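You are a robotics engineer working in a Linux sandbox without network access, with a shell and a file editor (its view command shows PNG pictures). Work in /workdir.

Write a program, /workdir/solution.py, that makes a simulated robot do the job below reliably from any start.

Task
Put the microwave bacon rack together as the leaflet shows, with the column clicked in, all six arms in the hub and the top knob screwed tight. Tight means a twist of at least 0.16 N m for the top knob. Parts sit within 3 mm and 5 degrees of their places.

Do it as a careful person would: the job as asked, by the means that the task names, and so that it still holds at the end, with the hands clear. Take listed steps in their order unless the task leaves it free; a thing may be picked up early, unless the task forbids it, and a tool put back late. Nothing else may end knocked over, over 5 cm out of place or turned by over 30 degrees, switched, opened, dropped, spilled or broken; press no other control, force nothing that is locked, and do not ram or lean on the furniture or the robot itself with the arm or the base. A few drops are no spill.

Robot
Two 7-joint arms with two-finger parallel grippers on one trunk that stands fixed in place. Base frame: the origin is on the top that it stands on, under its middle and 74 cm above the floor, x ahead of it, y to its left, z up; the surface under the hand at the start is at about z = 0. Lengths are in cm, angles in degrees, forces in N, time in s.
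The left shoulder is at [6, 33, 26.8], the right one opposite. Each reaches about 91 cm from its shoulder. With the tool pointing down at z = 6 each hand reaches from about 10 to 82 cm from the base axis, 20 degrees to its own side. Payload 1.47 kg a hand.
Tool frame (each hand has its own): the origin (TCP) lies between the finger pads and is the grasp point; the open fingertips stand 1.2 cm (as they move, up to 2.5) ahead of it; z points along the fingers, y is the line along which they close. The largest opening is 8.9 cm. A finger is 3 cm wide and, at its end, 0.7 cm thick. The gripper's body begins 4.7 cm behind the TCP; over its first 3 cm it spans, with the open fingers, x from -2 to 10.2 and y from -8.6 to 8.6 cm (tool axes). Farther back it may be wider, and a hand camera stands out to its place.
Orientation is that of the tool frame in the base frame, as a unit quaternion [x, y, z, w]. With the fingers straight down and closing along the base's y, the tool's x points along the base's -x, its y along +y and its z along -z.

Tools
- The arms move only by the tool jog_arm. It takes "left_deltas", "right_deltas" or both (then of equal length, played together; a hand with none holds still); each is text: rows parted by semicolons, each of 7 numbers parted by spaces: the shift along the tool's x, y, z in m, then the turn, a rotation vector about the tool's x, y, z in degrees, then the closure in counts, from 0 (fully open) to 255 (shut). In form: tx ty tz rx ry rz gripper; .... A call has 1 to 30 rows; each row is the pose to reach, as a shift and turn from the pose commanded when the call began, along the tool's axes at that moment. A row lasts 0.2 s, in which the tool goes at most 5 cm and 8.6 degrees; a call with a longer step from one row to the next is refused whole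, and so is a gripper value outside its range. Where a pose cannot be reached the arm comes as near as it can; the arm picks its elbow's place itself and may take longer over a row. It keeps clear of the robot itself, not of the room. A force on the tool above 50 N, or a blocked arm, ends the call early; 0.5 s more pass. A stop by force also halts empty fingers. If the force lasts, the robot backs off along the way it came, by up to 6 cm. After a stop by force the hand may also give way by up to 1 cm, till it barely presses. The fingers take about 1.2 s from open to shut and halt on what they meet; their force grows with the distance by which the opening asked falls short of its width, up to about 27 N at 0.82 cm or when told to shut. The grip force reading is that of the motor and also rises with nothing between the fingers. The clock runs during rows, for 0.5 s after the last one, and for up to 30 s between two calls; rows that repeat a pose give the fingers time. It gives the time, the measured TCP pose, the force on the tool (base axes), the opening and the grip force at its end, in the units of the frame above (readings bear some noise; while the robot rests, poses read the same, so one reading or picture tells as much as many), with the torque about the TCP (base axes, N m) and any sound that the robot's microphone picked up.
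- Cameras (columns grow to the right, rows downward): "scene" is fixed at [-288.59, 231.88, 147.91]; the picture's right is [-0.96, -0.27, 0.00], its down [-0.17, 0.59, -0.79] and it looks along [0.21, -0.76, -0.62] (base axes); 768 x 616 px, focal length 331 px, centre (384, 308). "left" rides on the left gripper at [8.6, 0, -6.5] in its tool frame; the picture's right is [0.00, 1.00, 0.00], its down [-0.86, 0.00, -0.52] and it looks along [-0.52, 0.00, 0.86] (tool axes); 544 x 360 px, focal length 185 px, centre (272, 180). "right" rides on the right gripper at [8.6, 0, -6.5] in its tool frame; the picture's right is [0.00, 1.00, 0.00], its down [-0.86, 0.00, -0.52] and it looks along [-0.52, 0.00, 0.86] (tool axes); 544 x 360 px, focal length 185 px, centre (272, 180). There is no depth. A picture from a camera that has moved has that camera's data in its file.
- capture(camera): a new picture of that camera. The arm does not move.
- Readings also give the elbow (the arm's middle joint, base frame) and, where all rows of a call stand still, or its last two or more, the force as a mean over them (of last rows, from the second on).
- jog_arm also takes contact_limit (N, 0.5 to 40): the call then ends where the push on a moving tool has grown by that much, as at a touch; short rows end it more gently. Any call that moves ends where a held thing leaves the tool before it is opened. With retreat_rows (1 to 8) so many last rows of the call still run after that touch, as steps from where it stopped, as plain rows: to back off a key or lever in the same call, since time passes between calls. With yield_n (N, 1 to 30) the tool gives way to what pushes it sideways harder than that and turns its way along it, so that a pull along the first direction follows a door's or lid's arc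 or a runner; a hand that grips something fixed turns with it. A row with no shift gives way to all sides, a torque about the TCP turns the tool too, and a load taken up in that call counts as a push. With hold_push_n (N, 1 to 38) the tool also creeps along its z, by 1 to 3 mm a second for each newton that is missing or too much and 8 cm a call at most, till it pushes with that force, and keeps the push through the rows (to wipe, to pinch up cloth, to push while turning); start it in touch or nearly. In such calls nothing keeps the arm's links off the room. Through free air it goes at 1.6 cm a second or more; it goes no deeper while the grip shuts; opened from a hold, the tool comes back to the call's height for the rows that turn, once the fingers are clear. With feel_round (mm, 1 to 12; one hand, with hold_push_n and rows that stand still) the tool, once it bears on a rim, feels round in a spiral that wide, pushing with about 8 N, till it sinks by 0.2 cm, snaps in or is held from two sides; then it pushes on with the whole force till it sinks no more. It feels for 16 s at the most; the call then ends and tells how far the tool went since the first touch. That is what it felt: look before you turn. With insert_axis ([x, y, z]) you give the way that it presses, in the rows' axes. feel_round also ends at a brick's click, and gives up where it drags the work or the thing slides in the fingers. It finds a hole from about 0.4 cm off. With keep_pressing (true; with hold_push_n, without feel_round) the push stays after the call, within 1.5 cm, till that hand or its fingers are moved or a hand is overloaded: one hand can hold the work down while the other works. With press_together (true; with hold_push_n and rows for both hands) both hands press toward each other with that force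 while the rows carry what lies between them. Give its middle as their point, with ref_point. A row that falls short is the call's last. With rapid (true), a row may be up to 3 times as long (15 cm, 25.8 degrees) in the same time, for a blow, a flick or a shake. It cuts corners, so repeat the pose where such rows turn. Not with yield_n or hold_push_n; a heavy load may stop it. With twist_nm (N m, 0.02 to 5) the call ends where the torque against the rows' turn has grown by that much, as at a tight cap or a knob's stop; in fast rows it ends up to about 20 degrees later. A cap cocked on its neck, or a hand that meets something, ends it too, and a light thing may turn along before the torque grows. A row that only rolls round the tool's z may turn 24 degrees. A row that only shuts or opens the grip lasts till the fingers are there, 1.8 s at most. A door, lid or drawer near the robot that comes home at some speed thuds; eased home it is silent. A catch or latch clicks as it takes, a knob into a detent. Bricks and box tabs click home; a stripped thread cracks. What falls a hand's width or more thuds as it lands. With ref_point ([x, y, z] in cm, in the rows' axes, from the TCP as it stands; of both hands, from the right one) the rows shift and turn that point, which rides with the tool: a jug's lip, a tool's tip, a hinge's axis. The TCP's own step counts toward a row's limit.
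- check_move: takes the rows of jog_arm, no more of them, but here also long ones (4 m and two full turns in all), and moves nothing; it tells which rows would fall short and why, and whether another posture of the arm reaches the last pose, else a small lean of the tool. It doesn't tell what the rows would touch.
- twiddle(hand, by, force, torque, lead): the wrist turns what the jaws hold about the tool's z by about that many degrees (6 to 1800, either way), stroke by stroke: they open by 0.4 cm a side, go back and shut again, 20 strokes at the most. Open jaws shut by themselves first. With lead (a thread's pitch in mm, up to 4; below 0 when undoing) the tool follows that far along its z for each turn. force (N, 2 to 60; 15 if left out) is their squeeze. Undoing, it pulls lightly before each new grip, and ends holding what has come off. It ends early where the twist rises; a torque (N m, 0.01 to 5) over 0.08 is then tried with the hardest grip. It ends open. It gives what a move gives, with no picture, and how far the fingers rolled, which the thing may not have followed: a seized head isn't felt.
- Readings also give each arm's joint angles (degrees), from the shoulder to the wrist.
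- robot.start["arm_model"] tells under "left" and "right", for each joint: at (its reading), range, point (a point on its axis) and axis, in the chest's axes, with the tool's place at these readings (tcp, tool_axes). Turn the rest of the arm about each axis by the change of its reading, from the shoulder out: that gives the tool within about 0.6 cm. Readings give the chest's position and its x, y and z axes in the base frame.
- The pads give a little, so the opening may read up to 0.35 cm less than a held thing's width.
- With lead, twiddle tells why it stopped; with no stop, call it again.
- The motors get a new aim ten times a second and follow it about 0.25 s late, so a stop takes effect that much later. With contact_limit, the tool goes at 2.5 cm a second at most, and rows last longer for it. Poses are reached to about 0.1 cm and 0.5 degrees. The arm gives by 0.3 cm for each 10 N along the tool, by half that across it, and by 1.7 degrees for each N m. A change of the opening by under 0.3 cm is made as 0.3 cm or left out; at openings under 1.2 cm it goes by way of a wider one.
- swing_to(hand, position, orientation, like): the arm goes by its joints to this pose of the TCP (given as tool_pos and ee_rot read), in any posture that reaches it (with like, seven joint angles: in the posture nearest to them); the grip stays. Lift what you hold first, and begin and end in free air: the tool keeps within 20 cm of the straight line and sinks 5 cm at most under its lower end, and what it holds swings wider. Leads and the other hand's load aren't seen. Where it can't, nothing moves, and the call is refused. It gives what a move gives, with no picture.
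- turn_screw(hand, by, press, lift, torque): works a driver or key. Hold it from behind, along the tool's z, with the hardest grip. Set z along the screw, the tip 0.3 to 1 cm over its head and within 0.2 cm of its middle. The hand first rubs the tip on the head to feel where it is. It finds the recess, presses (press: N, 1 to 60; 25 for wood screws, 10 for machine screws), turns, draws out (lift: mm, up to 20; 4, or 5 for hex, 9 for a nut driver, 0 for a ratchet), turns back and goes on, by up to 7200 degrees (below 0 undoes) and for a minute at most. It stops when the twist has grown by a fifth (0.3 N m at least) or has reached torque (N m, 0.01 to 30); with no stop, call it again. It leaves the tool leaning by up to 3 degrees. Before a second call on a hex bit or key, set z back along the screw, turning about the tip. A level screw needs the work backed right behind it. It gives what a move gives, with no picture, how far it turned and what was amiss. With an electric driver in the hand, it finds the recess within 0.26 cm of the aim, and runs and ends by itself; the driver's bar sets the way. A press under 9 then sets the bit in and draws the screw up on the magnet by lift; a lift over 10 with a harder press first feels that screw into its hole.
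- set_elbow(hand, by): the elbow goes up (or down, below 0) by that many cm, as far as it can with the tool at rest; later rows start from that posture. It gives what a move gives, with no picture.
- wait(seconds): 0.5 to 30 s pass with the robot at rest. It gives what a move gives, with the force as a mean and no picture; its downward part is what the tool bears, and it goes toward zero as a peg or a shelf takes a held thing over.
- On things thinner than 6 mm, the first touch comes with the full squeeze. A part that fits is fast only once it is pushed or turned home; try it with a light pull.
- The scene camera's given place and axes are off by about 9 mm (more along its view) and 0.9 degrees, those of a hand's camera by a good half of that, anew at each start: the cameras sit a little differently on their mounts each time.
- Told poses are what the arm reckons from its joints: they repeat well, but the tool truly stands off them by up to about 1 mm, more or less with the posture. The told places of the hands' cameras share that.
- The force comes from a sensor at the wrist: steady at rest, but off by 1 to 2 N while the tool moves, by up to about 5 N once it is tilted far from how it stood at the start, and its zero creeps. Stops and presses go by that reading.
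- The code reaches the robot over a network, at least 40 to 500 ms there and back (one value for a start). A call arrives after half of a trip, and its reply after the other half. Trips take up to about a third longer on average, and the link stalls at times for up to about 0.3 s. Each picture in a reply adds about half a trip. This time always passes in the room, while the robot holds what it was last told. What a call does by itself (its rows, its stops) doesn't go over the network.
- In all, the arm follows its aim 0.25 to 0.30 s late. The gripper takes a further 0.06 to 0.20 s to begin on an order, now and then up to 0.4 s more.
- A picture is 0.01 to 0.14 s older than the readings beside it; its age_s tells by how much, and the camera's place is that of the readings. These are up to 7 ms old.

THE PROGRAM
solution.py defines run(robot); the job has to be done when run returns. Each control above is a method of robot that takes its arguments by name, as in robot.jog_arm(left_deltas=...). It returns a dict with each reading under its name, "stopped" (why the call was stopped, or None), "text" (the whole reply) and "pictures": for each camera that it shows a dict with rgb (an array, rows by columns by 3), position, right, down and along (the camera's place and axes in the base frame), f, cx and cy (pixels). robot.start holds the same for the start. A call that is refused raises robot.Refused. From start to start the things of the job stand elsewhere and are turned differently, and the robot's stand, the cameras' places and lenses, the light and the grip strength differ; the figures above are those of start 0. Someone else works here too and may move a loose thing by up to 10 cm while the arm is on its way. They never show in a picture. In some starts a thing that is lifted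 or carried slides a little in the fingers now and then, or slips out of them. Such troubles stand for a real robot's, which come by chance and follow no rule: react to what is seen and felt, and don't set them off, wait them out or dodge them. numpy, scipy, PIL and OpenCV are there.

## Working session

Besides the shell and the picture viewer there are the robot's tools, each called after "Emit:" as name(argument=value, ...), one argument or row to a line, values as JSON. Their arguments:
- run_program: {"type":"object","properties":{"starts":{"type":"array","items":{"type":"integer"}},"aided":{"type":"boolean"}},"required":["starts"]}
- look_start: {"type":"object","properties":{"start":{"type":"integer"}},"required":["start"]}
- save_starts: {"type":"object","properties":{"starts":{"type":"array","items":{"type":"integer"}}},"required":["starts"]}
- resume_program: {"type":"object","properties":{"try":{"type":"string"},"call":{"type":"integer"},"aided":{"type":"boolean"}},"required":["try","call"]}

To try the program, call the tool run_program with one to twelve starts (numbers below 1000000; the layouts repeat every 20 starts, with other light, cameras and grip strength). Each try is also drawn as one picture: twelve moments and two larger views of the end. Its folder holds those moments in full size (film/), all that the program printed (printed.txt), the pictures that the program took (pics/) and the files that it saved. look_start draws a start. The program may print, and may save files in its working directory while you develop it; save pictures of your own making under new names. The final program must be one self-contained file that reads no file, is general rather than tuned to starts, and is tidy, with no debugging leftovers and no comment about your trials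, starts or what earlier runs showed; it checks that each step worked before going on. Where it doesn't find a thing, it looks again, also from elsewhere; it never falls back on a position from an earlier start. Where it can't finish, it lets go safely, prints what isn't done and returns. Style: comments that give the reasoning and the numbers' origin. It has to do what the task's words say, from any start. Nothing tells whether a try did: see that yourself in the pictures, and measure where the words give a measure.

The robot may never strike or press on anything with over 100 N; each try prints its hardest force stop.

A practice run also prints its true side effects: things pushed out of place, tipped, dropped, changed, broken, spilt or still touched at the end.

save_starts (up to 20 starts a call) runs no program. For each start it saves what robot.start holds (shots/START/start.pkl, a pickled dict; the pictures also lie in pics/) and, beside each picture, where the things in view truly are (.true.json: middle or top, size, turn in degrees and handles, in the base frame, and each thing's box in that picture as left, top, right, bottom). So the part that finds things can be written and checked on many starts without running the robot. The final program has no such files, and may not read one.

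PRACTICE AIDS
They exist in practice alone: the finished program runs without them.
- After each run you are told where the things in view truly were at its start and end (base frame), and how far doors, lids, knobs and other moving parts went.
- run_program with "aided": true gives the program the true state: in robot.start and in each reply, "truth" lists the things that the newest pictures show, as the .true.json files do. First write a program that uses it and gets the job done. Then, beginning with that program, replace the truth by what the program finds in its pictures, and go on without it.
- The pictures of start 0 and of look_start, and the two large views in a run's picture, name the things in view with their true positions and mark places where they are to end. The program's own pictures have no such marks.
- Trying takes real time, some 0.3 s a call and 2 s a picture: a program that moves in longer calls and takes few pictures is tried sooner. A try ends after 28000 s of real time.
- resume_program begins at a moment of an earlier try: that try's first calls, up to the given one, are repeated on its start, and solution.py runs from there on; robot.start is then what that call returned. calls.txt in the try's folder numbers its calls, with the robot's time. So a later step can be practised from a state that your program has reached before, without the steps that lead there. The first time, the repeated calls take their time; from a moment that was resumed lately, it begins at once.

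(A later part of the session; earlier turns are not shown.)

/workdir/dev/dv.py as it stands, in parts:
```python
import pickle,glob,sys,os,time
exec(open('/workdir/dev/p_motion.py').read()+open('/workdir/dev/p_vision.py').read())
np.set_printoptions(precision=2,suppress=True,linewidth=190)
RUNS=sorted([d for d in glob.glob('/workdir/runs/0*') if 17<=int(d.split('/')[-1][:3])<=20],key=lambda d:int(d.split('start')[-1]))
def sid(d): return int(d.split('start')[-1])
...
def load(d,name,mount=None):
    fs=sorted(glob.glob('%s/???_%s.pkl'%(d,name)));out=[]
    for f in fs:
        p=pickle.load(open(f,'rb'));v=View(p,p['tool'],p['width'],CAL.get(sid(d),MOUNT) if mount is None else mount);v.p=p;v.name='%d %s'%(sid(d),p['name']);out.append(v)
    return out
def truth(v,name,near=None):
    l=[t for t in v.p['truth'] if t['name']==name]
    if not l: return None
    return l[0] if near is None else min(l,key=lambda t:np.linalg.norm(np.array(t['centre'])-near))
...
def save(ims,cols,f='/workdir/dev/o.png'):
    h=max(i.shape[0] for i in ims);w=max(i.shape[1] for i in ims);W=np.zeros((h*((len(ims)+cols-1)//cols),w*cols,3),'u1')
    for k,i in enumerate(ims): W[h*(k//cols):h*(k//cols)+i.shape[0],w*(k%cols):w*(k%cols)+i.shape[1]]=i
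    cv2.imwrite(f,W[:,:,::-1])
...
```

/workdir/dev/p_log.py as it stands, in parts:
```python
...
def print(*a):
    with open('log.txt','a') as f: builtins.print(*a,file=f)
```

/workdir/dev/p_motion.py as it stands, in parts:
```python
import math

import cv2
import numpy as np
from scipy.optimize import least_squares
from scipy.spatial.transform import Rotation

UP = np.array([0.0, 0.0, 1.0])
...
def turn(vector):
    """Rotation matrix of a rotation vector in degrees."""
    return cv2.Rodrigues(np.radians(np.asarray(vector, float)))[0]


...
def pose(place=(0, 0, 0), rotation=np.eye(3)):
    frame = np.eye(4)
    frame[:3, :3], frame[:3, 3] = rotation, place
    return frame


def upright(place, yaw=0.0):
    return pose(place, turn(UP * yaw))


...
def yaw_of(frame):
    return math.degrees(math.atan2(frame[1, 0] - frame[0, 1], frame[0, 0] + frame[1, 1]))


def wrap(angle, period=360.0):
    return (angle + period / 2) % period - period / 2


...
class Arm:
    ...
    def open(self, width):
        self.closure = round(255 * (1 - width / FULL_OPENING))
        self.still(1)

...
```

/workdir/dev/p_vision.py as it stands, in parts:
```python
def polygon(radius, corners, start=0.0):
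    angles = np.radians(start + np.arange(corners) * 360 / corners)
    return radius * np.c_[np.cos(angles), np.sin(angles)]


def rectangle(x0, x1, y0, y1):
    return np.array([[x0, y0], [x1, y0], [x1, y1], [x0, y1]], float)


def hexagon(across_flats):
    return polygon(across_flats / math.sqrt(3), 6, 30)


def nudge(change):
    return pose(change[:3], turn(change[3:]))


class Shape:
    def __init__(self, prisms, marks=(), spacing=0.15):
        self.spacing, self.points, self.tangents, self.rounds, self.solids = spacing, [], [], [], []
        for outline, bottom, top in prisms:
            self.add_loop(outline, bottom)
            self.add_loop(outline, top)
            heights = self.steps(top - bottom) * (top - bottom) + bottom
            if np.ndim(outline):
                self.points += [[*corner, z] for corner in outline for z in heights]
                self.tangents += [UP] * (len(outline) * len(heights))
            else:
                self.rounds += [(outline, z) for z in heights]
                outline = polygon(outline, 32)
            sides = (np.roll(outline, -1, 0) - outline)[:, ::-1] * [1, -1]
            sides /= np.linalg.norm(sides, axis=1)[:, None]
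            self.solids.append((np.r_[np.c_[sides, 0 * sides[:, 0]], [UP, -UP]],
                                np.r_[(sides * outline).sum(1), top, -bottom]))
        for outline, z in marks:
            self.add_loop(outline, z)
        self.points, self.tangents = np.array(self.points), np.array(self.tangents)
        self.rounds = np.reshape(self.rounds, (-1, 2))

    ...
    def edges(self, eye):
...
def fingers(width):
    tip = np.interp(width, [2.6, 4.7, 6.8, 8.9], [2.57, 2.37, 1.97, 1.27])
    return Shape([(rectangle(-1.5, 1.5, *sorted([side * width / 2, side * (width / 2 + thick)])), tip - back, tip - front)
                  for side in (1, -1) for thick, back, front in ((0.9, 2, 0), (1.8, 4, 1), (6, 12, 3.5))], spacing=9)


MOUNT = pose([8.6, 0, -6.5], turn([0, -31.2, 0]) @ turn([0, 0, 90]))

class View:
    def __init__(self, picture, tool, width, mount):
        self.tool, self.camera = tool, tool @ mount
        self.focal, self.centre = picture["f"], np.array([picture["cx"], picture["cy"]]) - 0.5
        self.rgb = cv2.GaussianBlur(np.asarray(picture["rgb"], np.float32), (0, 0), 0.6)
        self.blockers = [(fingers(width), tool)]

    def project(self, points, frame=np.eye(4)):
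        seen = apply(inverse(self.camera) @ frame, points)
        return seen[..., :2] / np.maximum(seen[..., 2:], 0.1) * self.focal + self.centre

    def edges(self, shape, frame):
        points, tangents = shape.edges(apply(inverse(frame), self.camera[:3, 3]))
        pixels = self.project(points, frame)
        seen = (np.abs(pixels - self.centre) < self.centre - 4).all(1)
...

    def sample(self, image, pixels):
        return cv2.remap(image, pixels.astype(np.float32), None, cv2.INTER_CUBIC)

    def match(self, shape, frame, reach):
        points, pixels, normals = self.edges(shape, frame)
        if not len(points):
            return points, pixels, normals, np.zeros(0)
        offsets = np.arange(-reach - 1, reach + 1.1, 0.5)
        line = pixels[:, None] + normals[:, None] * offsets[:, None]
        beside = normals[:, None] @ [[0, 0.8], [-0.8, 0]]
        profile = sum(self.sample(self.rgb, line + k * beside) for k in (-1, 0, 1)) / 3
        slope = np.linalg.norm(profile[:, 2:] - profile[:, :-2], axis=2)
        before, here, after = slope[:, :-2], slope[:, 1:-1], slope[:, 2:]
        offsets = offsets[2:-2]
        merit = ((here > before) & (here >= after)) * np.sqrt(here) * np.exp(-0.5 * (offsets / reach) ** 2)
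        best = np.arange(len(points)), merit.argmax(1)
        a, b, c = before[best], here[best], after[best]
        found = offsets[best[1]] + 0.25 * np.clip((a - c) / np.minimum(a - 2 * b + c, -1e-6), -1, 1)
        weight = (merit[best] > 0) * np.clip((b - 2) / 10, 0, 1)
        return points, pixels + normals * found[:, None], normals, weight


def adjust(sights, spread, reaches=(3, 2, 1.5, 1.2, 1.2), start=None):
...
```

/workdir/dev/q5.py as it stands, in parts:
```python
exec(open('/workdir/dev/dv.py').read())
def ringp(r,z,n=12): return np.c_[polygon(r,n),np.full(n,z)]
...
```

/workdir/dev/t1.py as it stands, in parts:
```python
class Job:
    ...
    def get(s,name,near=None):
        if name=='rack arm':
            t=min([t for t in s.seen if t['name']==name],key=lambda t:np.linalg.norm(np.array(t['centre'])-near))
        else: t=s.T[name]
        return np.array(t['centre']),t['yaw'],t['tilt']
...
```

View /workdir/dev/o2.png

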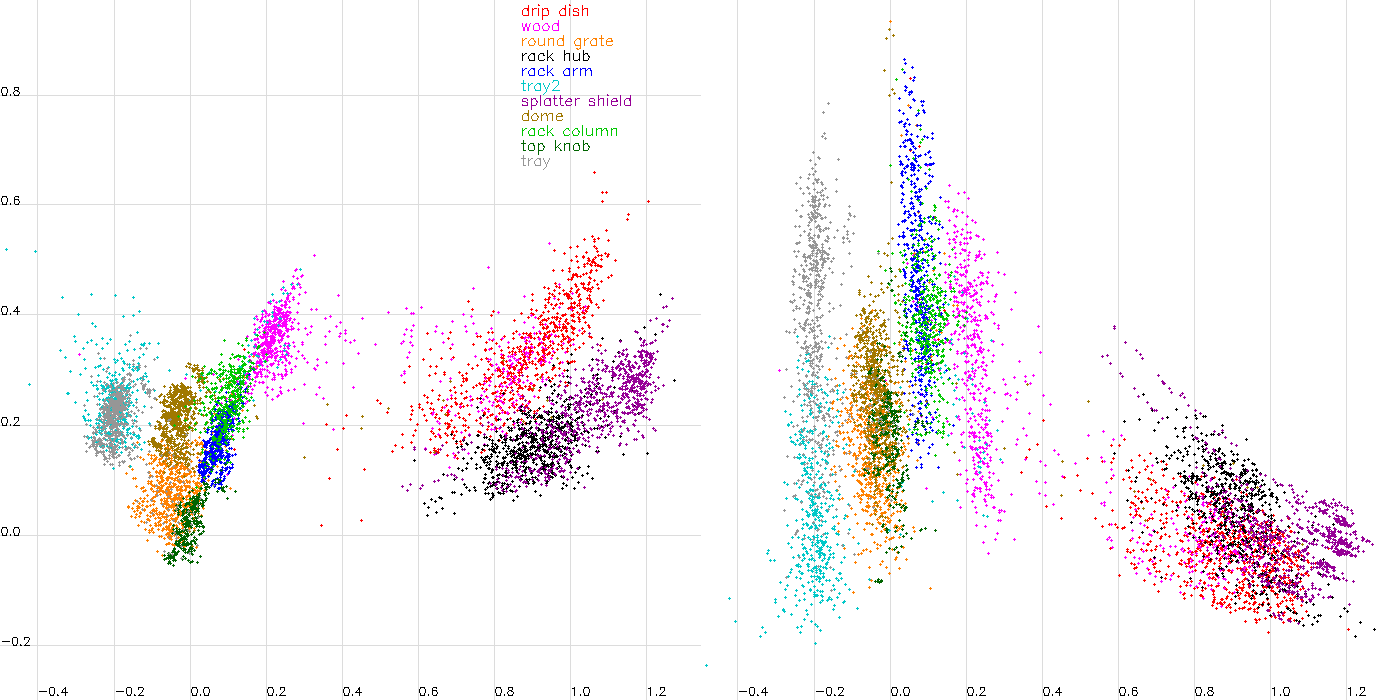

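```bash
cd /workdir; python - <<'E'
s=open('dev/p_vision.py').read()
s=s.replace('''        self.blockers = [(fingers(width), tool)]
''','''        self.blockers = [(fingers(width), tool)]
        across, down = (cv2.Sobel(self.rgb, -1, k, 1 - k, scale=1 / 8) for k in (1, 0))
        self.slopes = np.dstack([(across * across).sum(2), (across * down).sum(2), (down * down).sum(2)])
        self.colours = colours(self.rgb)
        self.clear = np.ones(self.rgb.shape[:2], np.float32)
        self.clear[-25:] = 0
        for corners in self.blockers[0][0].corners:
            cv2.fillConvexPoly(self.clear, cv2.convexHull(self.project(corners, tool).astype(np.int32)), 0)
''')
s=s.replace('''MOUNT = pose''','''def colours(rgb):
    red, green, blue = np.moveaxis(np.log(rgb + 5), 2, 0)
    tint = np.dstack([red - green, green - blue])
    wood = np.linalg.norm(tint - TINTS["wood"], axis=2) < 0.12
    if wood.mean() > 0.05:
        tint -= np.median(tint[wood], 0) - TINTS["wood"]
    reds = np.clip((tint[..., 0] - 0.35) / 0.25, 0, 1)
    nearness = np.array([1 / (((tint - known) ** 2).sum(2) + 1e-3) ** 3 for known in TINTS.values()], np.float32)
    return dict(zip(TINTS, nearness / nearness.sum(0) * (1 - reds)), red=reds)


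TINTS = {"wood": (0.22, 0.35), "tray": (-0.2, 0.21), "cream": (0.08, 0.19), "grey": (-0.03, 0.04), "dome": (-0.04, 0.22)}
MOUNT = pose''')
s=s.replace("self.rounds, self.solids = spacing, [], [], [], []","self.rounds, self.solids, self.corners = spacing, [], [], [], [], []")
s=s.replace('''            sides = (np.roll''','''            self.corners.append([[*corner, z] for corner in outline for z in (bottom, top)])
            sides = (np.roll''')
s=s.replace('''    def sample(self, image, pixels):
        return cv2.remap(image, pixels.astype(np.float32), None, cv2.INTER_CUBIC)
''','''    def sample(self, image, pixels, kind=cv2.INTER_LINEAR):
        return cv2.remap(image, pixels.astype(np.float32), None, kind)
''').replace("line + k * beside)","line + k * beside, cv2.INTER_CUBIC)")
s+='''

def grid(*ranges):
    return np.stack(np.meshgrid(*ranges, indexing="ij"), -1)


def about(span, step):
    count = round(span / step)
    return np.arange(-count, count + 1) * step


def scan(views, shape, frames, shifts):
    shifts = np.reshape(shifts, (-1, 3))
    scores = np.zeros((len(frames), len(shifts)))
    for row, frame in zip(scores, frames):
        count = 20
        for view in views:
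            points, _, normals = view.edges(shape, frame)
            if len(points):
                points, (x, y) = points[::1 + len(points) // 400], normals[::1 + len(points) // 400].T
                xx, xy, yy = np.moveaxis(view.sample(view.slopes, view.project(points + shifts[:, None], frame)), 2, 0)
                across = xx * x * x + 2 * xy * x * y + yy * y * y
                edge = np.sqrt(np.abs(across)) - np.sqrt(np.abs(xx + yy - across))
                row += (edge / (np.abs(edge) + 8)).sum(1)
                count += len(points)
        row /= count
    frame, shift = np.unravel_index(scores.argmax(), scores.shape)
    return frames[frame] @ pose(shifts[shift]), scores.max()


def refine(views, shape, frame, spread, reaches=(2, 1.5, 1.2, 1.2)):
    change, quality = adjust(lambda values: [(view, shape, frame @ nudge(values)) for view in views], spread, reaches)
    return frame @ nudge(change), quality


CELL = 0.25
TABLE = grid(np.arange(4, 62, CELL), np.arange(-48, 76, CELL))


def spot(views, part, count):
    offsets = grid(about(12.5, CELL), about(12.5, CELL))
    yaws = np.arange(0, 180, 7.5) if part.half_length else [0]
    scores = np.zeros((len(yaws), *TABLE.shape[:2]))
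    for z, *limits in part.layers:
        seen = coloured = 0
        for view in views:
            pixels = view.project(np.dstack([TABLE, np.full(TABLE.shape[:2], z)]))
            clear = view.sample(view.clear, pixels)
            seen, coloured = seen + clear, coloured + clear * view.sample(view.colours[part.colour], pixels)
        for score, yaw in zip(scores, yaws):
            along, beside = np.moveaxis(offsets @ turn(UP * yaw)[:2, :2], 2, 0)
            distance = np.hypot(np.maximum(np.abs(along) - part.half_length, 0), beside)
            for sign, near, far in ((1, *limits[:2]), (-1, *limits[2:])):
                band = ((distance >= near) & (distance <= far)).astype(np.float32)
                band /= band.sum()
                share = (cv2.filter2D(coloured, -1, band) + 0.1 * (sign < 0)) / (cv2.filter2D(seen, -1, band) + 0.1)
                score += sign * share / len(part.layers)
    best, spots = scores.max(0), []
    for _ in range(count):
        cell = np.unravel_index(best.argmax(), best.shape)
        spots.append((upright([*TABLE[cell], part.rest], yaws[scores[:, cell[0], cell[1]].argmax()]), best[cell]))
        best[np.linalg.norm(TABLE - TABLE[cell], axis=2) < 3] = -1
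    return spots
'''
open('dev/p_vision.py','w').write(s)
open('dev/p_parts.py','w').write('''

def around(outline, count):
    return [outline @ turn(UP * 360 * k / count)[:2, :2].T for k in range(count)]


@dataclass(frozen=True, eq=False)
class Part:
    name: str
    shape: Shape
    colour: str
    layers: tuple
    period: float
    rest: float = 0.45
    half_length: float = 0


RIM = Shape([], [(9.435, 2.87)])
SOCKET = Shape([], [(hexagon(1.4), 3.07)], 0.1)
DISH = Part("dish", Shape([], [(9.435, 2.87), (hexagon(1.4), 3.07)]), "red", ((2.6, 8.2, 9.2, 10.5, 12),), 60, rest=0)
GRATE = Part("grate", Shape([(2.37, 0.65, 2.38)],
                            [(1.65, 2.38)] + [(3.3 + 1.1 * k + side, 0.65) for k in range(5) for side in (-0.21, 0.21)]
                            + [(spoke, 0.65) for spoke in around(rectangle(2.4, 7.5, -0.2, 0.2), 12)], 0.25),
             "grey", ((1.1, 1.5, 7.9, 8.5, 10),), 30)
COLUMN = Part("column", Shape([(1.1, 2.4, 13.27), (hexagon(1.42), 13.27, 15.05), (0.61, 15.05, 18.6), (0.38, 18.6, 19.83)]),
              "cream", tuple((z, 0, 0.6, 2, 3) for z in range(4, 20, 3)), 60)
HUB = Part("hub", Shape([(2.79, 0.1, 1.95), (1.4, 1.95, 3.48)],
                        [(0.83, 3.48)] + [(pocket, 1.95) for pocket in around(rectangle(1.56, 2.4, -0.51, 0.51), 6)]),
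           "red", ((2.0, 0, 2.8, 3.8, 5.5),), 60)
ARM = Part("arm", Shape([(rectangle(-3.28, 3.26, -0.5, 0.5), 1.67, 3.0), (rectangle(2.7, 3.26, -0.5, 0.5), 3.0, 3.33),
                         (rectangle(-3.29, -2.5, -0.5, 0.5), 0.1, 1.67)]),
           "cream", ((3.1, 0, 0.5, 1.3, 2.3),), 360, half_length=2.8)
SHIELD = Part("shield", Shape([(2.03, 3.1, 4.2)], [(0.62, 4.2)]), "red", ((4.2, 0, 2.0, 3, 4.5),), 0)
KNOB = Part("knob", Shape([(1.52, 1.4, 2.8), (0.78, 0, 1.4)]), "grey", ((2.6, 0, 1.5, 2.6, 4),), 0)
''')
s=open('dev/p_motion.py').read().replace("import math\n","import math\nfrom dataclasses import dataclass\n").replace("from scipy.optimize import least_squares\n","");open('dev/p_motion.py','w').write(s)
s=open('dev/dv.py').read().replace("open('/workdir/dev/p_vision.py').read())","open('/workdir/dev/p_vision.py').read()+open('/workdir/dev/p_parts.py').read())")
s+='''
NAMES={DISH:'drip dish',GRATE:'round grate',COLUMN:'rack column',HUB:'rack hub',ARM:'rack arm',SHIELD:'splatter shield',KNOB:'top knob'}
'''
open('dev/dv.py','w').write(s)
E
cat > dev/q6.py <<'E'
exec(open('/workdir/dev/dv.py').read())
for part in NAMES:
  print(part.name);t0=time.time()
  for d in RUNS:
    V=load(d,'survey?',MOUNT if part is DISH else None);T=[t for v in V for t in v.p['truth'] if t['name']==NAMES[part]]
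    out=[]
    for f,s in spot(V,part,8 if part is ARM else 3):
        e=min(np.linalg.norm(f[:2,3]-t['centre'][:2]) for t in T);out.append('%.2f/%.1f'%(s,e))
    print('  ',sid(d),*out,end='\n' if part is ARM or sid(d)%4==3 else ' |')
  print(time.time()-t0)
E
export OMP_NUM_THREADS=1 OPENBLAS_NUM_THREADS=1; python dev/q6.py
```

```text
dish
   0 0.92/0.6 0.23/3.6 0.22/3.1 |   2 0.86/0.3 0.23/3.3 0.22/2.7 |   3 0.91/0.5 0.24/2.6 0.20/2.6
   4 0.91/0.7 0.28/2.9 0.22/3.5 |   5 0.80/0.2 0.26/2.9 0.22/3.2 |   6 0.91/0.1 0.21/3.2 0.18/3.0 |   7 0.92/0.6 0.21/2.8 0.16/2.8
   8 0.88/0.4 0.23/3.2 0.17/2.7 |   9 0.91/0.3 0.26/2.9 0.19/2.7 |   10 0.93/0.6 0.22/3.2 0.20/2.6 |   11 0.90/0.7 0.24/2.4 0.21/2.6
   12 0.93/0.7 0.20/3.6 0.19/2.7 |   13 0.92/0.4 0.23/2.8 0.21/3.3 |   14 0.87/0.7 0.25/3.6 0.21/2.7 |   15 0.90/0.6 0.22/2.5 0.19/3.3
   16 0.89/0.5 0.27/2.6 0.23/3.1 |   17 0.91/0.5 0.25/2.5 0.23/2.7 |   18 0.90/0.7 0.26/2.4 0.22/3.1 |   19 0.88/0.4 0.28/2.7 0.22/2.8
3.101861000061035
grate
   0 0.53/0.2 0.30/2.9 0.23/2.8 |   2 0.71/0.1 0.38/3.1 0.34/3.1 |   3 0.72/0.1 0.45/90.4 0.37/33.4
   4 0.68/0.1 0.39/3.1 0.33/97.4 |   5 0.65/0.2 0.54/94.3 0.37/91.4 |   6 0.61/0.1 0.40/94.1 0.34/3.1 |   7 0.73/0.2 0.44/94.2 0.41/3.1
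   8 0.69/0.1 0.50/90.8 0.34/88.0 |   9 0.72/0.1 0.39/89.5 0.35/36.5 |   10 0.69/0.2 0.53/90.8 0.37/88.0 |   11 0.67/0.1 0.53/90.5 0.35/87.7
   12 0.64/0.2 0.53/89.9 0.34/26.6 |   13 0.67/0.1 0.45/91.3 0.32/3.0 |   14 0.65/0.1 0.49/92.0 0.35/3.1 |   15 0.82/0.2 0.52/82.9 0.37/2.9
   16 0.64/0.1 0.39/3.1 0.30/96.9 |   17 0.68/0.1 0.52/85.1 0.34/82.3 |   18 0.65/0.1 0.37/3.1 0.36/96.9 |   19 0.69/0.2 0.40/90.0 0.32/2.9
3.042837381362915
column
   0 0.59/0.5 0.31/58.4 0.18/32.7 |   2 0.70/0.0 0.31/54.8 0.18/4.3 |   3 0.73/0.1 0.30/29.7 0.26/4.1
   4 0.72/0.0 0.26/59.0 0.21/3.8 |   5 0.68/0.0 0.29/33.8 0.28/26.9 |   6 0.68/0.4 0.22/54.5 0.21/77.8 |   7 0.67/0.1 0.29/55.7 0.21/4.4
   8 0.70/0.0 0.27/56.0 0.21/22.7 |   9 0.72/0.1 0.28/55.5 0.24/55.8 |   10 0.72/0.2 0.29/55.8 0.28/23.2 |   11 0.71/0.3 0.31/21.7 0.28/59.3
   12 0.70/0.1 0.26/22.8 0.23/56.5 |   13 0.59/0.5 0.23/55.8 0.23/54.5 |   14 0.64/0.2 0.27/57.9 0.21/3.6 |   15 0.70/0.2 0.45/2.8 0.35/3.3
   16 0.71/0.4 0.20/4.0 0.20/56.7 |   17 0.67/0.1 0.29/55.5 0.18/23.1 |   18 0.71/0.4 0.27/59.6 0.21/4.0 |   19 0.71/0.1 0.30/54.8 0.23/22.1
6.132126331329346
hub
   0 0.87/0.1 0.55/49.1 0.35/16.2 |   2 0.87/0.0 0.54/45.1 0.36/15.7 |   3 0.87/0.1 0.59/46.0 0.35/19.3
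   4 0.87/0.0 0.56/49.5 0.36/25.5 |   5 0.83/0.0 0.61/46.0 0.37/26.8 |   6 0.87/0.2 0.59/46.3 0.37/23.7 |   7 0.85/0.1 0.52/44.8 0.37/24.0
   8 0.86/0.0 0.59/48.7 0.37/24.5 |   9 0.87/0.1 0.55/46.0 0.34/26.4 |   10 0.86/0.0 0.61/46.5 0.38/24.7 |   11 0.87/0.2 0.56/50.3 0.36/26.4
   12 0.88/0.2 0.61/47.8 0.36/25.9 |   13 0.85/0.1 0.53/46.5 0.36/15.1 |   14 0.85/0.1 0.56/48.4 0.34/26.9 |   15 0.90/0.1 0.62/46.0 0.35/23.7
   16 0.87/0.2 0.54/47.0 0.37/25.2 |   17 0.89/0.1 0.58/47.4 0.36/25.4 |   18 0.88/0.0 0.52/50.6 0.33/26.3 |   19 0.87/0.1 0.57/45.8 0.39/26.8
2.8721373081207275
arm
   0 0.84/0.2 0.82/0.2 0.82/0.2 0.80/0.2 0.79/0.2 0.78/0.3 0.63/50.9 0.61/48.0
   2 0.83/0.3 0.83/0.1 0.80/0.1 0.78/0.2 0.74/0.6 0.70/0.5 0.57/2.7 0.51/2.5
   3 0.85/0.2 0.84/0.1 0.83/0.1 0.82/0.2 0.82/0.4 0.80/0.1 0.48/3.0 0.47/28.8
   4 0.83/0.4 0.81/0.5 0.79/0.2 0.79/0.5 0.78/0.2 0.78/0.4 0.55/2.5 0.54/2.9
   5 0.83/0.2 0.82/0.2 0.82/0.2 0.81/0.1 0.78/0.2 0.76/0.1 0.52/3.1 0.49/2.9
   6 0.84/0.2 0.84/0.2 0.82/0.3 0.80/0.3 0.79/0.1 0.78/0.4 0.51/2.6 0.48/2.7
   7 0.83/0.3 0.82/0.5 0.81/0.1 0.81/0.1 0.80/0.4 0.79/0.2 0.53/2.6 0.51/2.7
   8 0.85/0.4 0.84/0.1 0.83/0.1 0.82/0.4 0.80/0.4 0.77/0.3 0.51/2.7 0.51/30.1
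   9 0.80/0.7 0.80/0.6 0.78/0.6 0.76/0.3 0.73/0.4 0.65/0.6 0.61/2.4 0.56/63.9
   10 0.84/0.2 0.84/0.6 0.83/0.5 0.83/0.4 0.83/0.2 0.73/0.5 0.51/2.8 0.50/2.6
   11 0.82/0.1 0.82/0.2 0.82/0.3 0.80/0.5 0.79/0.1 0.75/0.6 0.51/2.7 0.51/33.9
   12 0.80/0.2 0.79/0.4 0.78/0.1 0.78/0.4 0.78/0.1 0.74/0.2 0.48/3.1 0.46/3.1
   13 0.82/0.2 0.82/0.2 0.80/0.1 0.80/0.4 0.78/0.1 0.74/0.2 0.55/2.8 0.52/2.8
   14 0.78/0.2 0.74/0.4 0.73/0.2 0.69/0.1 0.67/0.5 0.63/0.1 0.53/39.5 0.51/2.9
   15 0.84/0.1 0.79/0.4 0.78/0.1 0.77/0.2 0.71/0.0 0.68/0.2 0.53/21.4 0.51/14.4
   16 0.77/0.0 0.76/0.3 0.75/0.2 0.75/0.2 0.72/0.1 0.72/0.2 0.49/29.0 0.49/2.7
   17 0.82/0.1 0.81/0.1 0.79/0.2 0.78/0.2 0.74/0.4 0.73/0.5 0.54/3.0 0.50/19.2
   18 0.84/0.4 0.83/0.0 0.82/0.0 0.81/0.1 0.81/0.5 0.79/0.2 0.57/2.6 0.55/2.7
   19 0.84/0.2 0.83/0.1 0.83/0.1 0.82/0.3 0.81/0.3 0.78/0.0 0.57/2.7 0.56/2.7
13.238505601882935
shield
   0 0.87/0.1 0.84/47.2 0.41/29.9 |   2 0.87/0.2 0.83/43.1 0.35/24.4 |   3 0.91/0.1 0.82/44.0 0.43/25.5
   4 0.88/0.1 0.83/47.4 0.33/23.2 |   5 0.91/0.1 0.81/43.9 0.35/22.6 |   6 0.90/0.2 0.82/44.2 0.35/22.0 |   7 0.85/0.2 0.83/43.0 0.34/20.1
   8 0.89/0.1 0.83/46.8 0.37/31.1 |   9 0.90/0.1 0.82/43.9 0.33/24.7 |   10 0.89/0.1 0.83/44.5 0.35/28.6 |   11 0.88/0.1 0.83/48.1 0.33/28.4
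   12 0.90/0.1 0.81/45.6 0.34/26.1 |   13 0.87/0.1 0.82/44.5 0.35/29.0 |   14 0.87/0.2 0.79/46.5 0.33/34.2 |   15 0.88/0.2 0.76/44.7 0.35/30.4
   16 0.89/0.2 0.84/44.8 0.33/33.3 |   17 0.89/0.1 0.73/45.5 0.35/25.9 |   18 0.86/0.1 0.82/48.4 0.34/30.9 |   19 0.90/0.1 0.82/43.6 0.32/23.1
2.936669111251831
knob
   0 0.73/0.1 0.36/13.9 0.36/77.0 |   2 0.85/0.3 0.48/76.2 0.44/74.6 |   3 0.88/0.4 0.46/13.2 0.43/27.0
   4 0.89/0.3 0.42/79.9 0.42/28.8 |   5 0.88/0.3 0.46/35.7 0.45/10.8 |   6 0.85/0.2 0.42/78.0 0.40/22.1 |   7 0.85/0.2 0.47/18.6 0.45/16.5
   8 0.85/0.4 0.50/30.7 0.46/31.2 |   9 0.88/0.1 0.58/49.5 0.56/52.3 |   10 0.85/0.3 0.48/14.6 0.47/29.9 |   11 0.85/0.2 0.45/15.1 0.43/75.4
   12 0.86/0.0 0.44/29.6 0.43/12.6 |   13 0.86/0.3 0.47/16.9 0.42/15.2 |   14 0.87/0.3 0.47/18.0 0.47/25.7 |   15 0.87/0.1 0.54/32.5 0.46/67.9
   16 0.86/0.3 0.42/22.6 0.39/28.9 |   17 0.86/0.4 0.47/31.3 0.44/8.1 |   18 0.88/0.3 0.43/81.8 0.42/22.4 |   19 0.87/0.4 0.48/30.1 0.46/30.9
2.928654670715332
```

```bash
cd /workdir; cat >> dev/p_vision.py <<'E'


def turned(frame, yaws):
    return [frame @ upright((0, 0, 0), yaw) for yaw in yaws]


def measure(views, shape, frames, span, yaw_spread):
    frame, strength = scan(views, shape, frames, grid(about(span, 0.1), about(span, 0.1), [0]))
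    frame, quality = refine(views, shape, frame, (0.3, 0.3, 0, 0, 0, yaw_spread))
    return frame, quality, strength
E
cat > dev/q7.py <<'E'
exec(open('/workdir/dev/dv.py').read())
def yaws(part): return np.r_[about(6,3),about(6,3)+180] if part is ARM else np.arange(0,part.period,3) if part.period else [0]
def pc(a): return np.percentile(a,[0,50,100],axis=0).T.round(2).tolist() if len(a) else None
for part in list(NAMES)[1:]:
  tag={ARM:'arm?'}.get(part,part.name)
  for kind in ('survey','over'):
    good=[];bad=[];t0=time.time()
    for d in RUNS:
      for V in [load(d,'survey?')] if kind=='survey' else [[v] for v in load(d,tag+'_over')[::5]]:
        T=[t for v in V for t in v.p['truth'] if t['name']==NAMES[part]]
        for f,s in spot(V,part,7 if part is ARM else 3):
            f,q,e=measure(V,part.shape,turned(f,yaws(part)),.7,3 if part.period else 0)
            t=min(T,key=lambda t:np.linalg.norm(f[:2,3]-t['centre'][:2]));err=np.linalg.norm(f[:2,3]-t['centre'][:2]);dy=abs(wrap(yaw_of(f)-t['yaw'],part.period)) if part.period else 0
            (good if err<1.5 else bad).append([s,e,q,s*q,err,dy])
    print(part.name,kind,'%.0fs'%(time.time()-t0),len(good),'\n   good',pc(good),sum(g[5]>8 for g in good),'\n   bad ',pc(np.array(bad)[:,:4]))
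E
export OMP_NUM_THREADS=1 OPENBLAS_NUM_THREADS=1; time python dev/q7.py
```

```text
grate survey 14s 19 
   good [[0.53, 0.68, 0.82], [0.3, 0.37, 0.43], [0.53, 0.77, 0.86], [0.34, 0.51, 0.66], [0.01, 0.07, 0.15], [0.0, 0.14, 3.81]] 0 
   bad  [[0.23, 0.37, 0.54], [0.05, 0.1, 0.2], [0.16, 0.26, 0.42], [0.06, 0.11, 0.15]]
grate over 6s 19 
   good [[0.49, 0.67, 0.73], [0.3, 0.39, 0.51], [0.68, 0.88, 0.95], [0.41, 0.56, 0.66], [0.04, 0.09, 0.14], [0.01, 0.14, 4.37]] 0 
   bad  [[0.19, 0.27, 0.36], [0.03, 0.15, 0.18], [0.14, 0.38, 0.48], [0.04, 0.1, 0.13]]
column survey 17s 19 
   good [[0.59, 0.7, 0.73], [0.41, 0.56, 0.63], [0.67, 0.79, 0.84], [0.43, 0.56, 0.6], [0.02, 0.06, 0.15], [0.09, 1.92, 7.08]] 0 
   bad  [[0.18, 0.26, 0.45], [0.08, 0.2, 0.32], [0.17, 0.26, 0.36], [0.04, 0.07, 0.14]]
column over 9s 26 
   good [[0.35, 0.6, 0.65], [0.24, 0.55, 0.62], [0.39, 0.84, 0.91], [0.17, 0.49, 0.57], [0.0, 0.06, 1.49], [0.36, 3.25, 12.49]] 4 
   bad  [[0.23, 0.37, 0.45], [0.14, 0.21, 0.31], [0.17, 0.3, 0.48], [0.05, 0.1, 0.21]]
hub survey 14s 19 
   good [[0.83, 0.87, 0.9], [0.55, 0.63, 0.7], [0.63, 0.88, 0.93], [0.54, 0.76, 0.82], [0.02, 0.05, 0.1], [0.02, 0.13, 0.39]] 0 
   bad  [[0.33, 0.45, 0.62], [0.04, 0.14, 0.27], [0.1, 0.17, 0.27], [0.03, 0.07, 0.16]]
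hub over 5s 19 
   good [[0.75, 0.76, 0.8], [0.46, 0.56, 0.64], [0.69, 0.85, 0.96], [0.51, 0.65, 0.75], [0.01, 0.07, 0.14], [0.0, 0.18, 0.64]] 0 
   bad  [[0.28, 0.36, 0.68], [0.08, 0.16, 0.4], [0.24, 0.33, 0.48], [0.07, 0.15, 0.22]]
arm survey 25s 114 
   good [[0.63, 0.8, 0.85], [0.46, 0.61, 0.72], [0.57, 0.79, 0.92], [0.45, 0.63, 0.75], [0.01, 0.11, 0.4], [0.01, 0.91, 179.98]] 52 
   bad  [[0.48, 0.53, 0.63], [0.24, 0.46, 0.55], [0.37, 0.6, 0.78], [0.18, 0.32, 0.47]]
arm over 36s 133 
   good [[0.36, 0.72, 0.79], [0.42, 0.57, 0.73], [0.59, 0.86, 0.95], [0.33, 0.6, 0.71], [0.0, 0.08, 0.26], [0.01, 1.13, 179.99]] 65 
   bad  [[0.2, 0.32, 0.65], [0.01, 0.16, 0.46], [0.02, 0.32, 0.92], [0.01, 0.12, 0.39]]
shield survey 4s 19 
   good [[0.85, 0.89, 0.91], [0.64, 0.71, 0.75], [0.71, 0.97, 1.0], [0.64, 0.86, 0.89], [0.01, 0.06, 0.14], [0.0, 0.0, 0.0]] 0 
   bad  [[0.32, 0.58, 0.84], [0.03, 0.21, 0.41], [0.14, 0.34, 0.58], [0.05, 0.2, 0.48]]
shield over 2s 19 
   good [[0.77, 0.77, 0.78], [0.57, 0.63, 0.68], [0.89, 0.95, 1.0], [0.69, 0.74, 0.77], [0.01, 0.07, 0.14], [0.0, 0.0, 0.0]] 0 
   bad  [[0.29, 0.44, 0.72], [0.01, 0.17, 0.34], [0.32, 0.48, 0.74], [0.1, 0.21, 0.47]]
knob survey 4s 19 
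   good [[0.73, 0.86, 0.89], [0.49, 0.58, 0.67], [0.72, 0.86, 0.94], [0.56, 0.75, 0.81], [0.01, 0.06, 0.17], [0.0, 0.0, 0.0]] 0 
   bad  [[0.36, 0.45, 0.58], [0.06, 0.12, 0.3], [0.24, 0.33, 0.65], [0.1, 0.15, 0.29]]
knob over 2s 19 
   good [[0.23, 0.77, 0.79], [0.42, 0.57, 0.65], [0.7, 0.8, 0.9], [0.18, 0.62, 0.72], [0.01, 0.05, 0.12], [0.0, 0.0, 0.0]] 0 
   bad  [[0.18, 0.47, 0.59], [0.02, 0.16, 0.35], [0.11, 0.53, 0.74], [0.05, 0.25, 0.43]]
real	2m16.931s
user	2m16.417s
sys	0m0.749s
```

```bash
cd /workdir; python - <<'E'
s=open('dev/p_vision.py').read()
s=s.replace('''        self.clear = np.ones(self.rgb.shape[:2], np.float32)
        self.clear[-25:] = 0
        for corners in self.blockers[0][0].corners:
            cv2.fillConvexPoly(self.clear, cv2.convexHull(self.project(corners, tool).astype(np.int32)), 0)
''','''        self.clear = 1 - self.silhouette(*self.blockers[0])
        self.clear[-25:] = 0

    def silhouette(self, shape, frame):
        mask = np.zeros(self.rgb.shape[:2], np.float32)
        for corners in shape.corners:
            hull = cv2.convexHull(np.round(16 * self.project(corners, frame)).astype(np.int32))
            cv2.fillConvexPoly(mask, hull, 1, shift=4)
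        return mask
''')
open('dev/p_vision.py','w').write(s)
E
cat > dev/q8.py <<'E'
exec(open('/workdir/dev/dv.py').read())
rng=np.random.default_rng(0)
def cover(V,f): return sum((v.silhouette(ARM.shape,f)*v.clear*(v.colours['cream']+v.colours['dome']-.5)).sum() for v in V)
def peg(V,f):
    P=np.array([[-3.29,y,z] for y in(-.3,0,.3) for z in(.5,.8,1.1)]+[[-2.9,y,z] for y in(-.5,.5) for z in(.5,.8,1.1)]);r=0
    for v in V:
        u=v.project(P,f)[None];body=v.silhouette(Shape([(rectangle(-3.4,3.4,-.6,.6),1.6,3.1)],spacing=9),f)
        r+=(v.sample(v.clear*(1-body),u)*(v.sample(v.colours['cream']+v.colours['dome'],u)-.5)).sum()
    return r
for kind in ('survey','over','hover'):
    R=[]
    for d in RUNS:
      if kind=='survey': V=load(d,'survey?');L=[(V,t) for t in V[2].p['truth'] if t['name']=='rack arm']
      else: L=[([v],truth(v,'rack arm',v.tool[:3,3]*[1,1,0]+v.tool[:3,0]*-1.4)) for v in load(d,'arm?_'+kind)[::2]]
      for V,t in L:
        f=upright([*t['centre'][:2],.45],t['yaw'])@nudge([*rng.uniform(-.3,.3,2),0,0,0,0]);o=[]
        for flip in(0,180):
            g,q,e=measure(V,ARM.shape,turned(f,about(4,2)+flip),.7,3);o.append([q,e,cover(V,g),peg(V,g)])
        R.append(np.subtract(*o))
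    R=np.array(R);print(kind,len(R),(R>0).mean(0),np.percentile(R,[0,5,50],axis=0))
ims=[]
for d in RUNS:
    v=load(d,'knob_over')[0];t=truth(v,'top knob');s=[s for f,s in spot([v],KNOB,3) if np.linalg.norm(f[:2,3]-t['centre'][:2])<1.5]
    if s[0]<.6: print(v.name,s);ims+=[v.p['rgb'],(np.dstack([v.colours[k] for k in('cream','tray','grey')])*255*v.clear[...,None]).astype('u1')]
save(ims,2)
E
export OMP_NUM_THREADS=1 OPENBLAS_NUM_THREADS=1; time python dev/q8.py
```

```text
survey 114 [0.91 0.54 1.   1.  ] [[-0.09 -0.07  6.58  5.02]
 [-0.02 -0.05 22.77  7.81]
 [ 0.05  0.   42.76 10.64]]
over 57 [0.54 0.02 0.96 1.  ] [[-0.07 -0.11 -0.61  0.12]
 [-0.04 -0.1   1.22  0.16]
 [ 0.   -0.05  5.54  0.65]]
hover 57 [0.98 0.26 1.   1.  ] [[-0.01 -0.05 10.15  1.99]
 [ 0.01 -0.04 19.91  3.07]
 [ 0.05 -0.02 36.85  4.54]]
0 knob_over [np.float64(0.23070251196622849)]
real	0m26.970s
user	0m26.695s
sys	0m0.244s
```

View /workdir/dev/o.png

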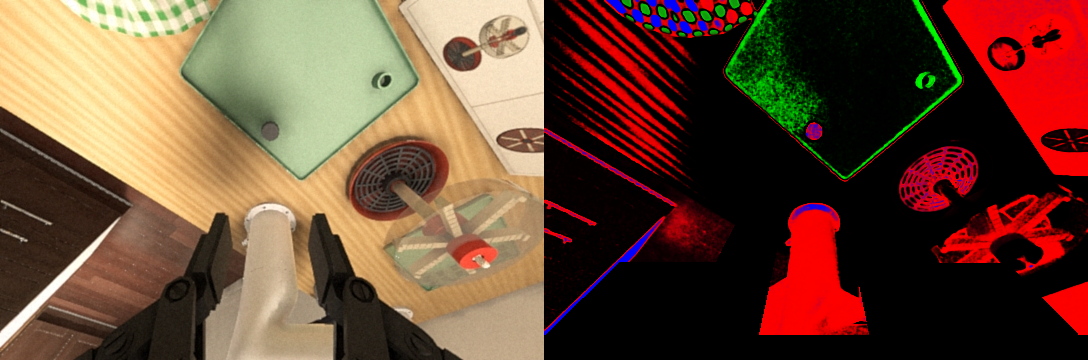

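```bash
cd /workdir; cat > dev/q9.py <<'E'
exec(open('/workdir/dev/dv.py').read())
def tint(rgb):
    r,g,b=np.moveaxis(np.log(rgb+5),-1,0);return np.stack([r-g,g-b],-1)
R=[]
for d in RUNS:
  for name,part,P in [('survey1',KNOB,np.c_[polygon(.7,6),np.full(6,2.8)]),('knob_over',KNOB,np.c_[polygon(.7,6),np.full(6,2.8)]),('survey2',ARM,np.array([[x,0,3] for x in (-2.5,-1.5,0,1.5,2.5)]))]:
    v=load(d,name)[0];t=truth(v,NAMES[part]);T=tint(v.rgb);c=v.sample(v.rgb,v.project(P,upright([*t['centre'][:2],.45],t['yaw']))[None])[0]
    w=np.median(T[(np.linalg.norm(T-TINTS['wood'],axis=2)<.14)&(v.clear>0)],0);g=np.median(T[(np.linalg.norm(T-TINTS['tray'],axis=2)<.14)&(v.clear>0)],0);k=np.median(tint(c),0)
    R.append(np.r_[w,g,k,np.log(c[:,1].mean()/np.median(v.rgb[...,1][v.clear>0]))])
R=np.array(R).reshape(-1,3,7)
print(R[:,1])
for j in range(3):
    w,g,k=R[:,j,:2],R[:,j,2:4],R[:,j,4:6];s=.42/(w-g)[:,:1]
    print(j,'raw',k.std(0),'wood',(k-w).std(0),'tray',(k-g).std(0),'mid',(k-(w+g)/2).mean(0),(k-(w+g)/2).std(0),'scaled',((k-(w+g)/2)*s).mean(0),((k-(w+g)/2)*s).std(0),'bright',R[:,j,6].min().round(2),R[:,j,6].max().round(2),w.mean(0),g.mean(0))
E
python dev/q9.py
```

```text
[[ 0.22  0.4  -0.1   0.25  0.08  0.11 -0.63]
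 [ 0.2   0.35 -0.19  0.22  0.02  0.02 -0.62]
 [ 0.23  0.38 -0.2   0.23 -0.03 -0.01 -0.45]
 [ 0.2   0.32 -0.17  0.17  0.02 -0.02 -0.49]
 [ 0.21  0.31 -0.2   0.15 -0.01 -0.03 -0.46]
 [ 0.2   0.4  -0.15  0.25  0.04  0.08 -0.53]
 [ 0.2   0.36 -0.17  0.19  0.    0.02 -0.63]
 [ 0.16  0.36 -0.19  0.21 -0.02  0.06 -0.48]
 [ 0.17  0.34 -0.21  0.2  -0.02  0.01 -0.38]
 [ 0.22  0.39 -0.17  0.21  0.01  0.05 -0.34]
 [ 0.22  0.41 -0.18  0.23  0.02  0.05 -0.37]
 [ 0.22  0.41 -0.16  0.23  0.02  0.07 -0.34]
 [ 0.19  0.32 -0.18  0.16 -0.   -0.01 -0.46]
 [ 0.17  0.32 -0.21  0.14 -0.03 -0.03 -0.55]
 [ 0.22  0.37 -0.18  0.26  0.04  0.07 -0.54]
 [ 0.21  0.38 -0.16  0.22  0.02  0.05 -0.47]
 [ 0.19  0.36 -0.19  0.22 -0.    0.03 -0.34]
 [ 0.19  0.35 -0.2   0.19 -0.01  0.02 -0.48]
 [ 0.15  0.3  -0.22  0.15 -0.05 -0.02 -0.34]]
0 raw [0.03 0.04] wood [0.02 0.02] tray [0.01 0.02] mid [-0.   -0.27] [0.01 0.02] scaled [-0.   -0.29] [0.02 0.01] bright -1.04 -0.13 [0.2  0.37] [-0.19  0.22]
1 raw [0.03 0.04] wood [0.02 0.02] tray [0.01 0.02] mid [-0.   -0.26] [0.01 0.02] scaled [-0.   -0.28] [0.02 0.01] bright -0.63 -0.34 [0.2  0.36] [-0.18  0.2 ]
2 raw [0.02 0.04] wood [0.01 0.01] tray [0.02 0.01] mid [ 0.06 -0.13] [0.01 0.01] scaled [ 0.06 -0.13] [0.01 0.01] bright 0.19 0.51 [0.22 0.38] [-0.19  0.23]
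```

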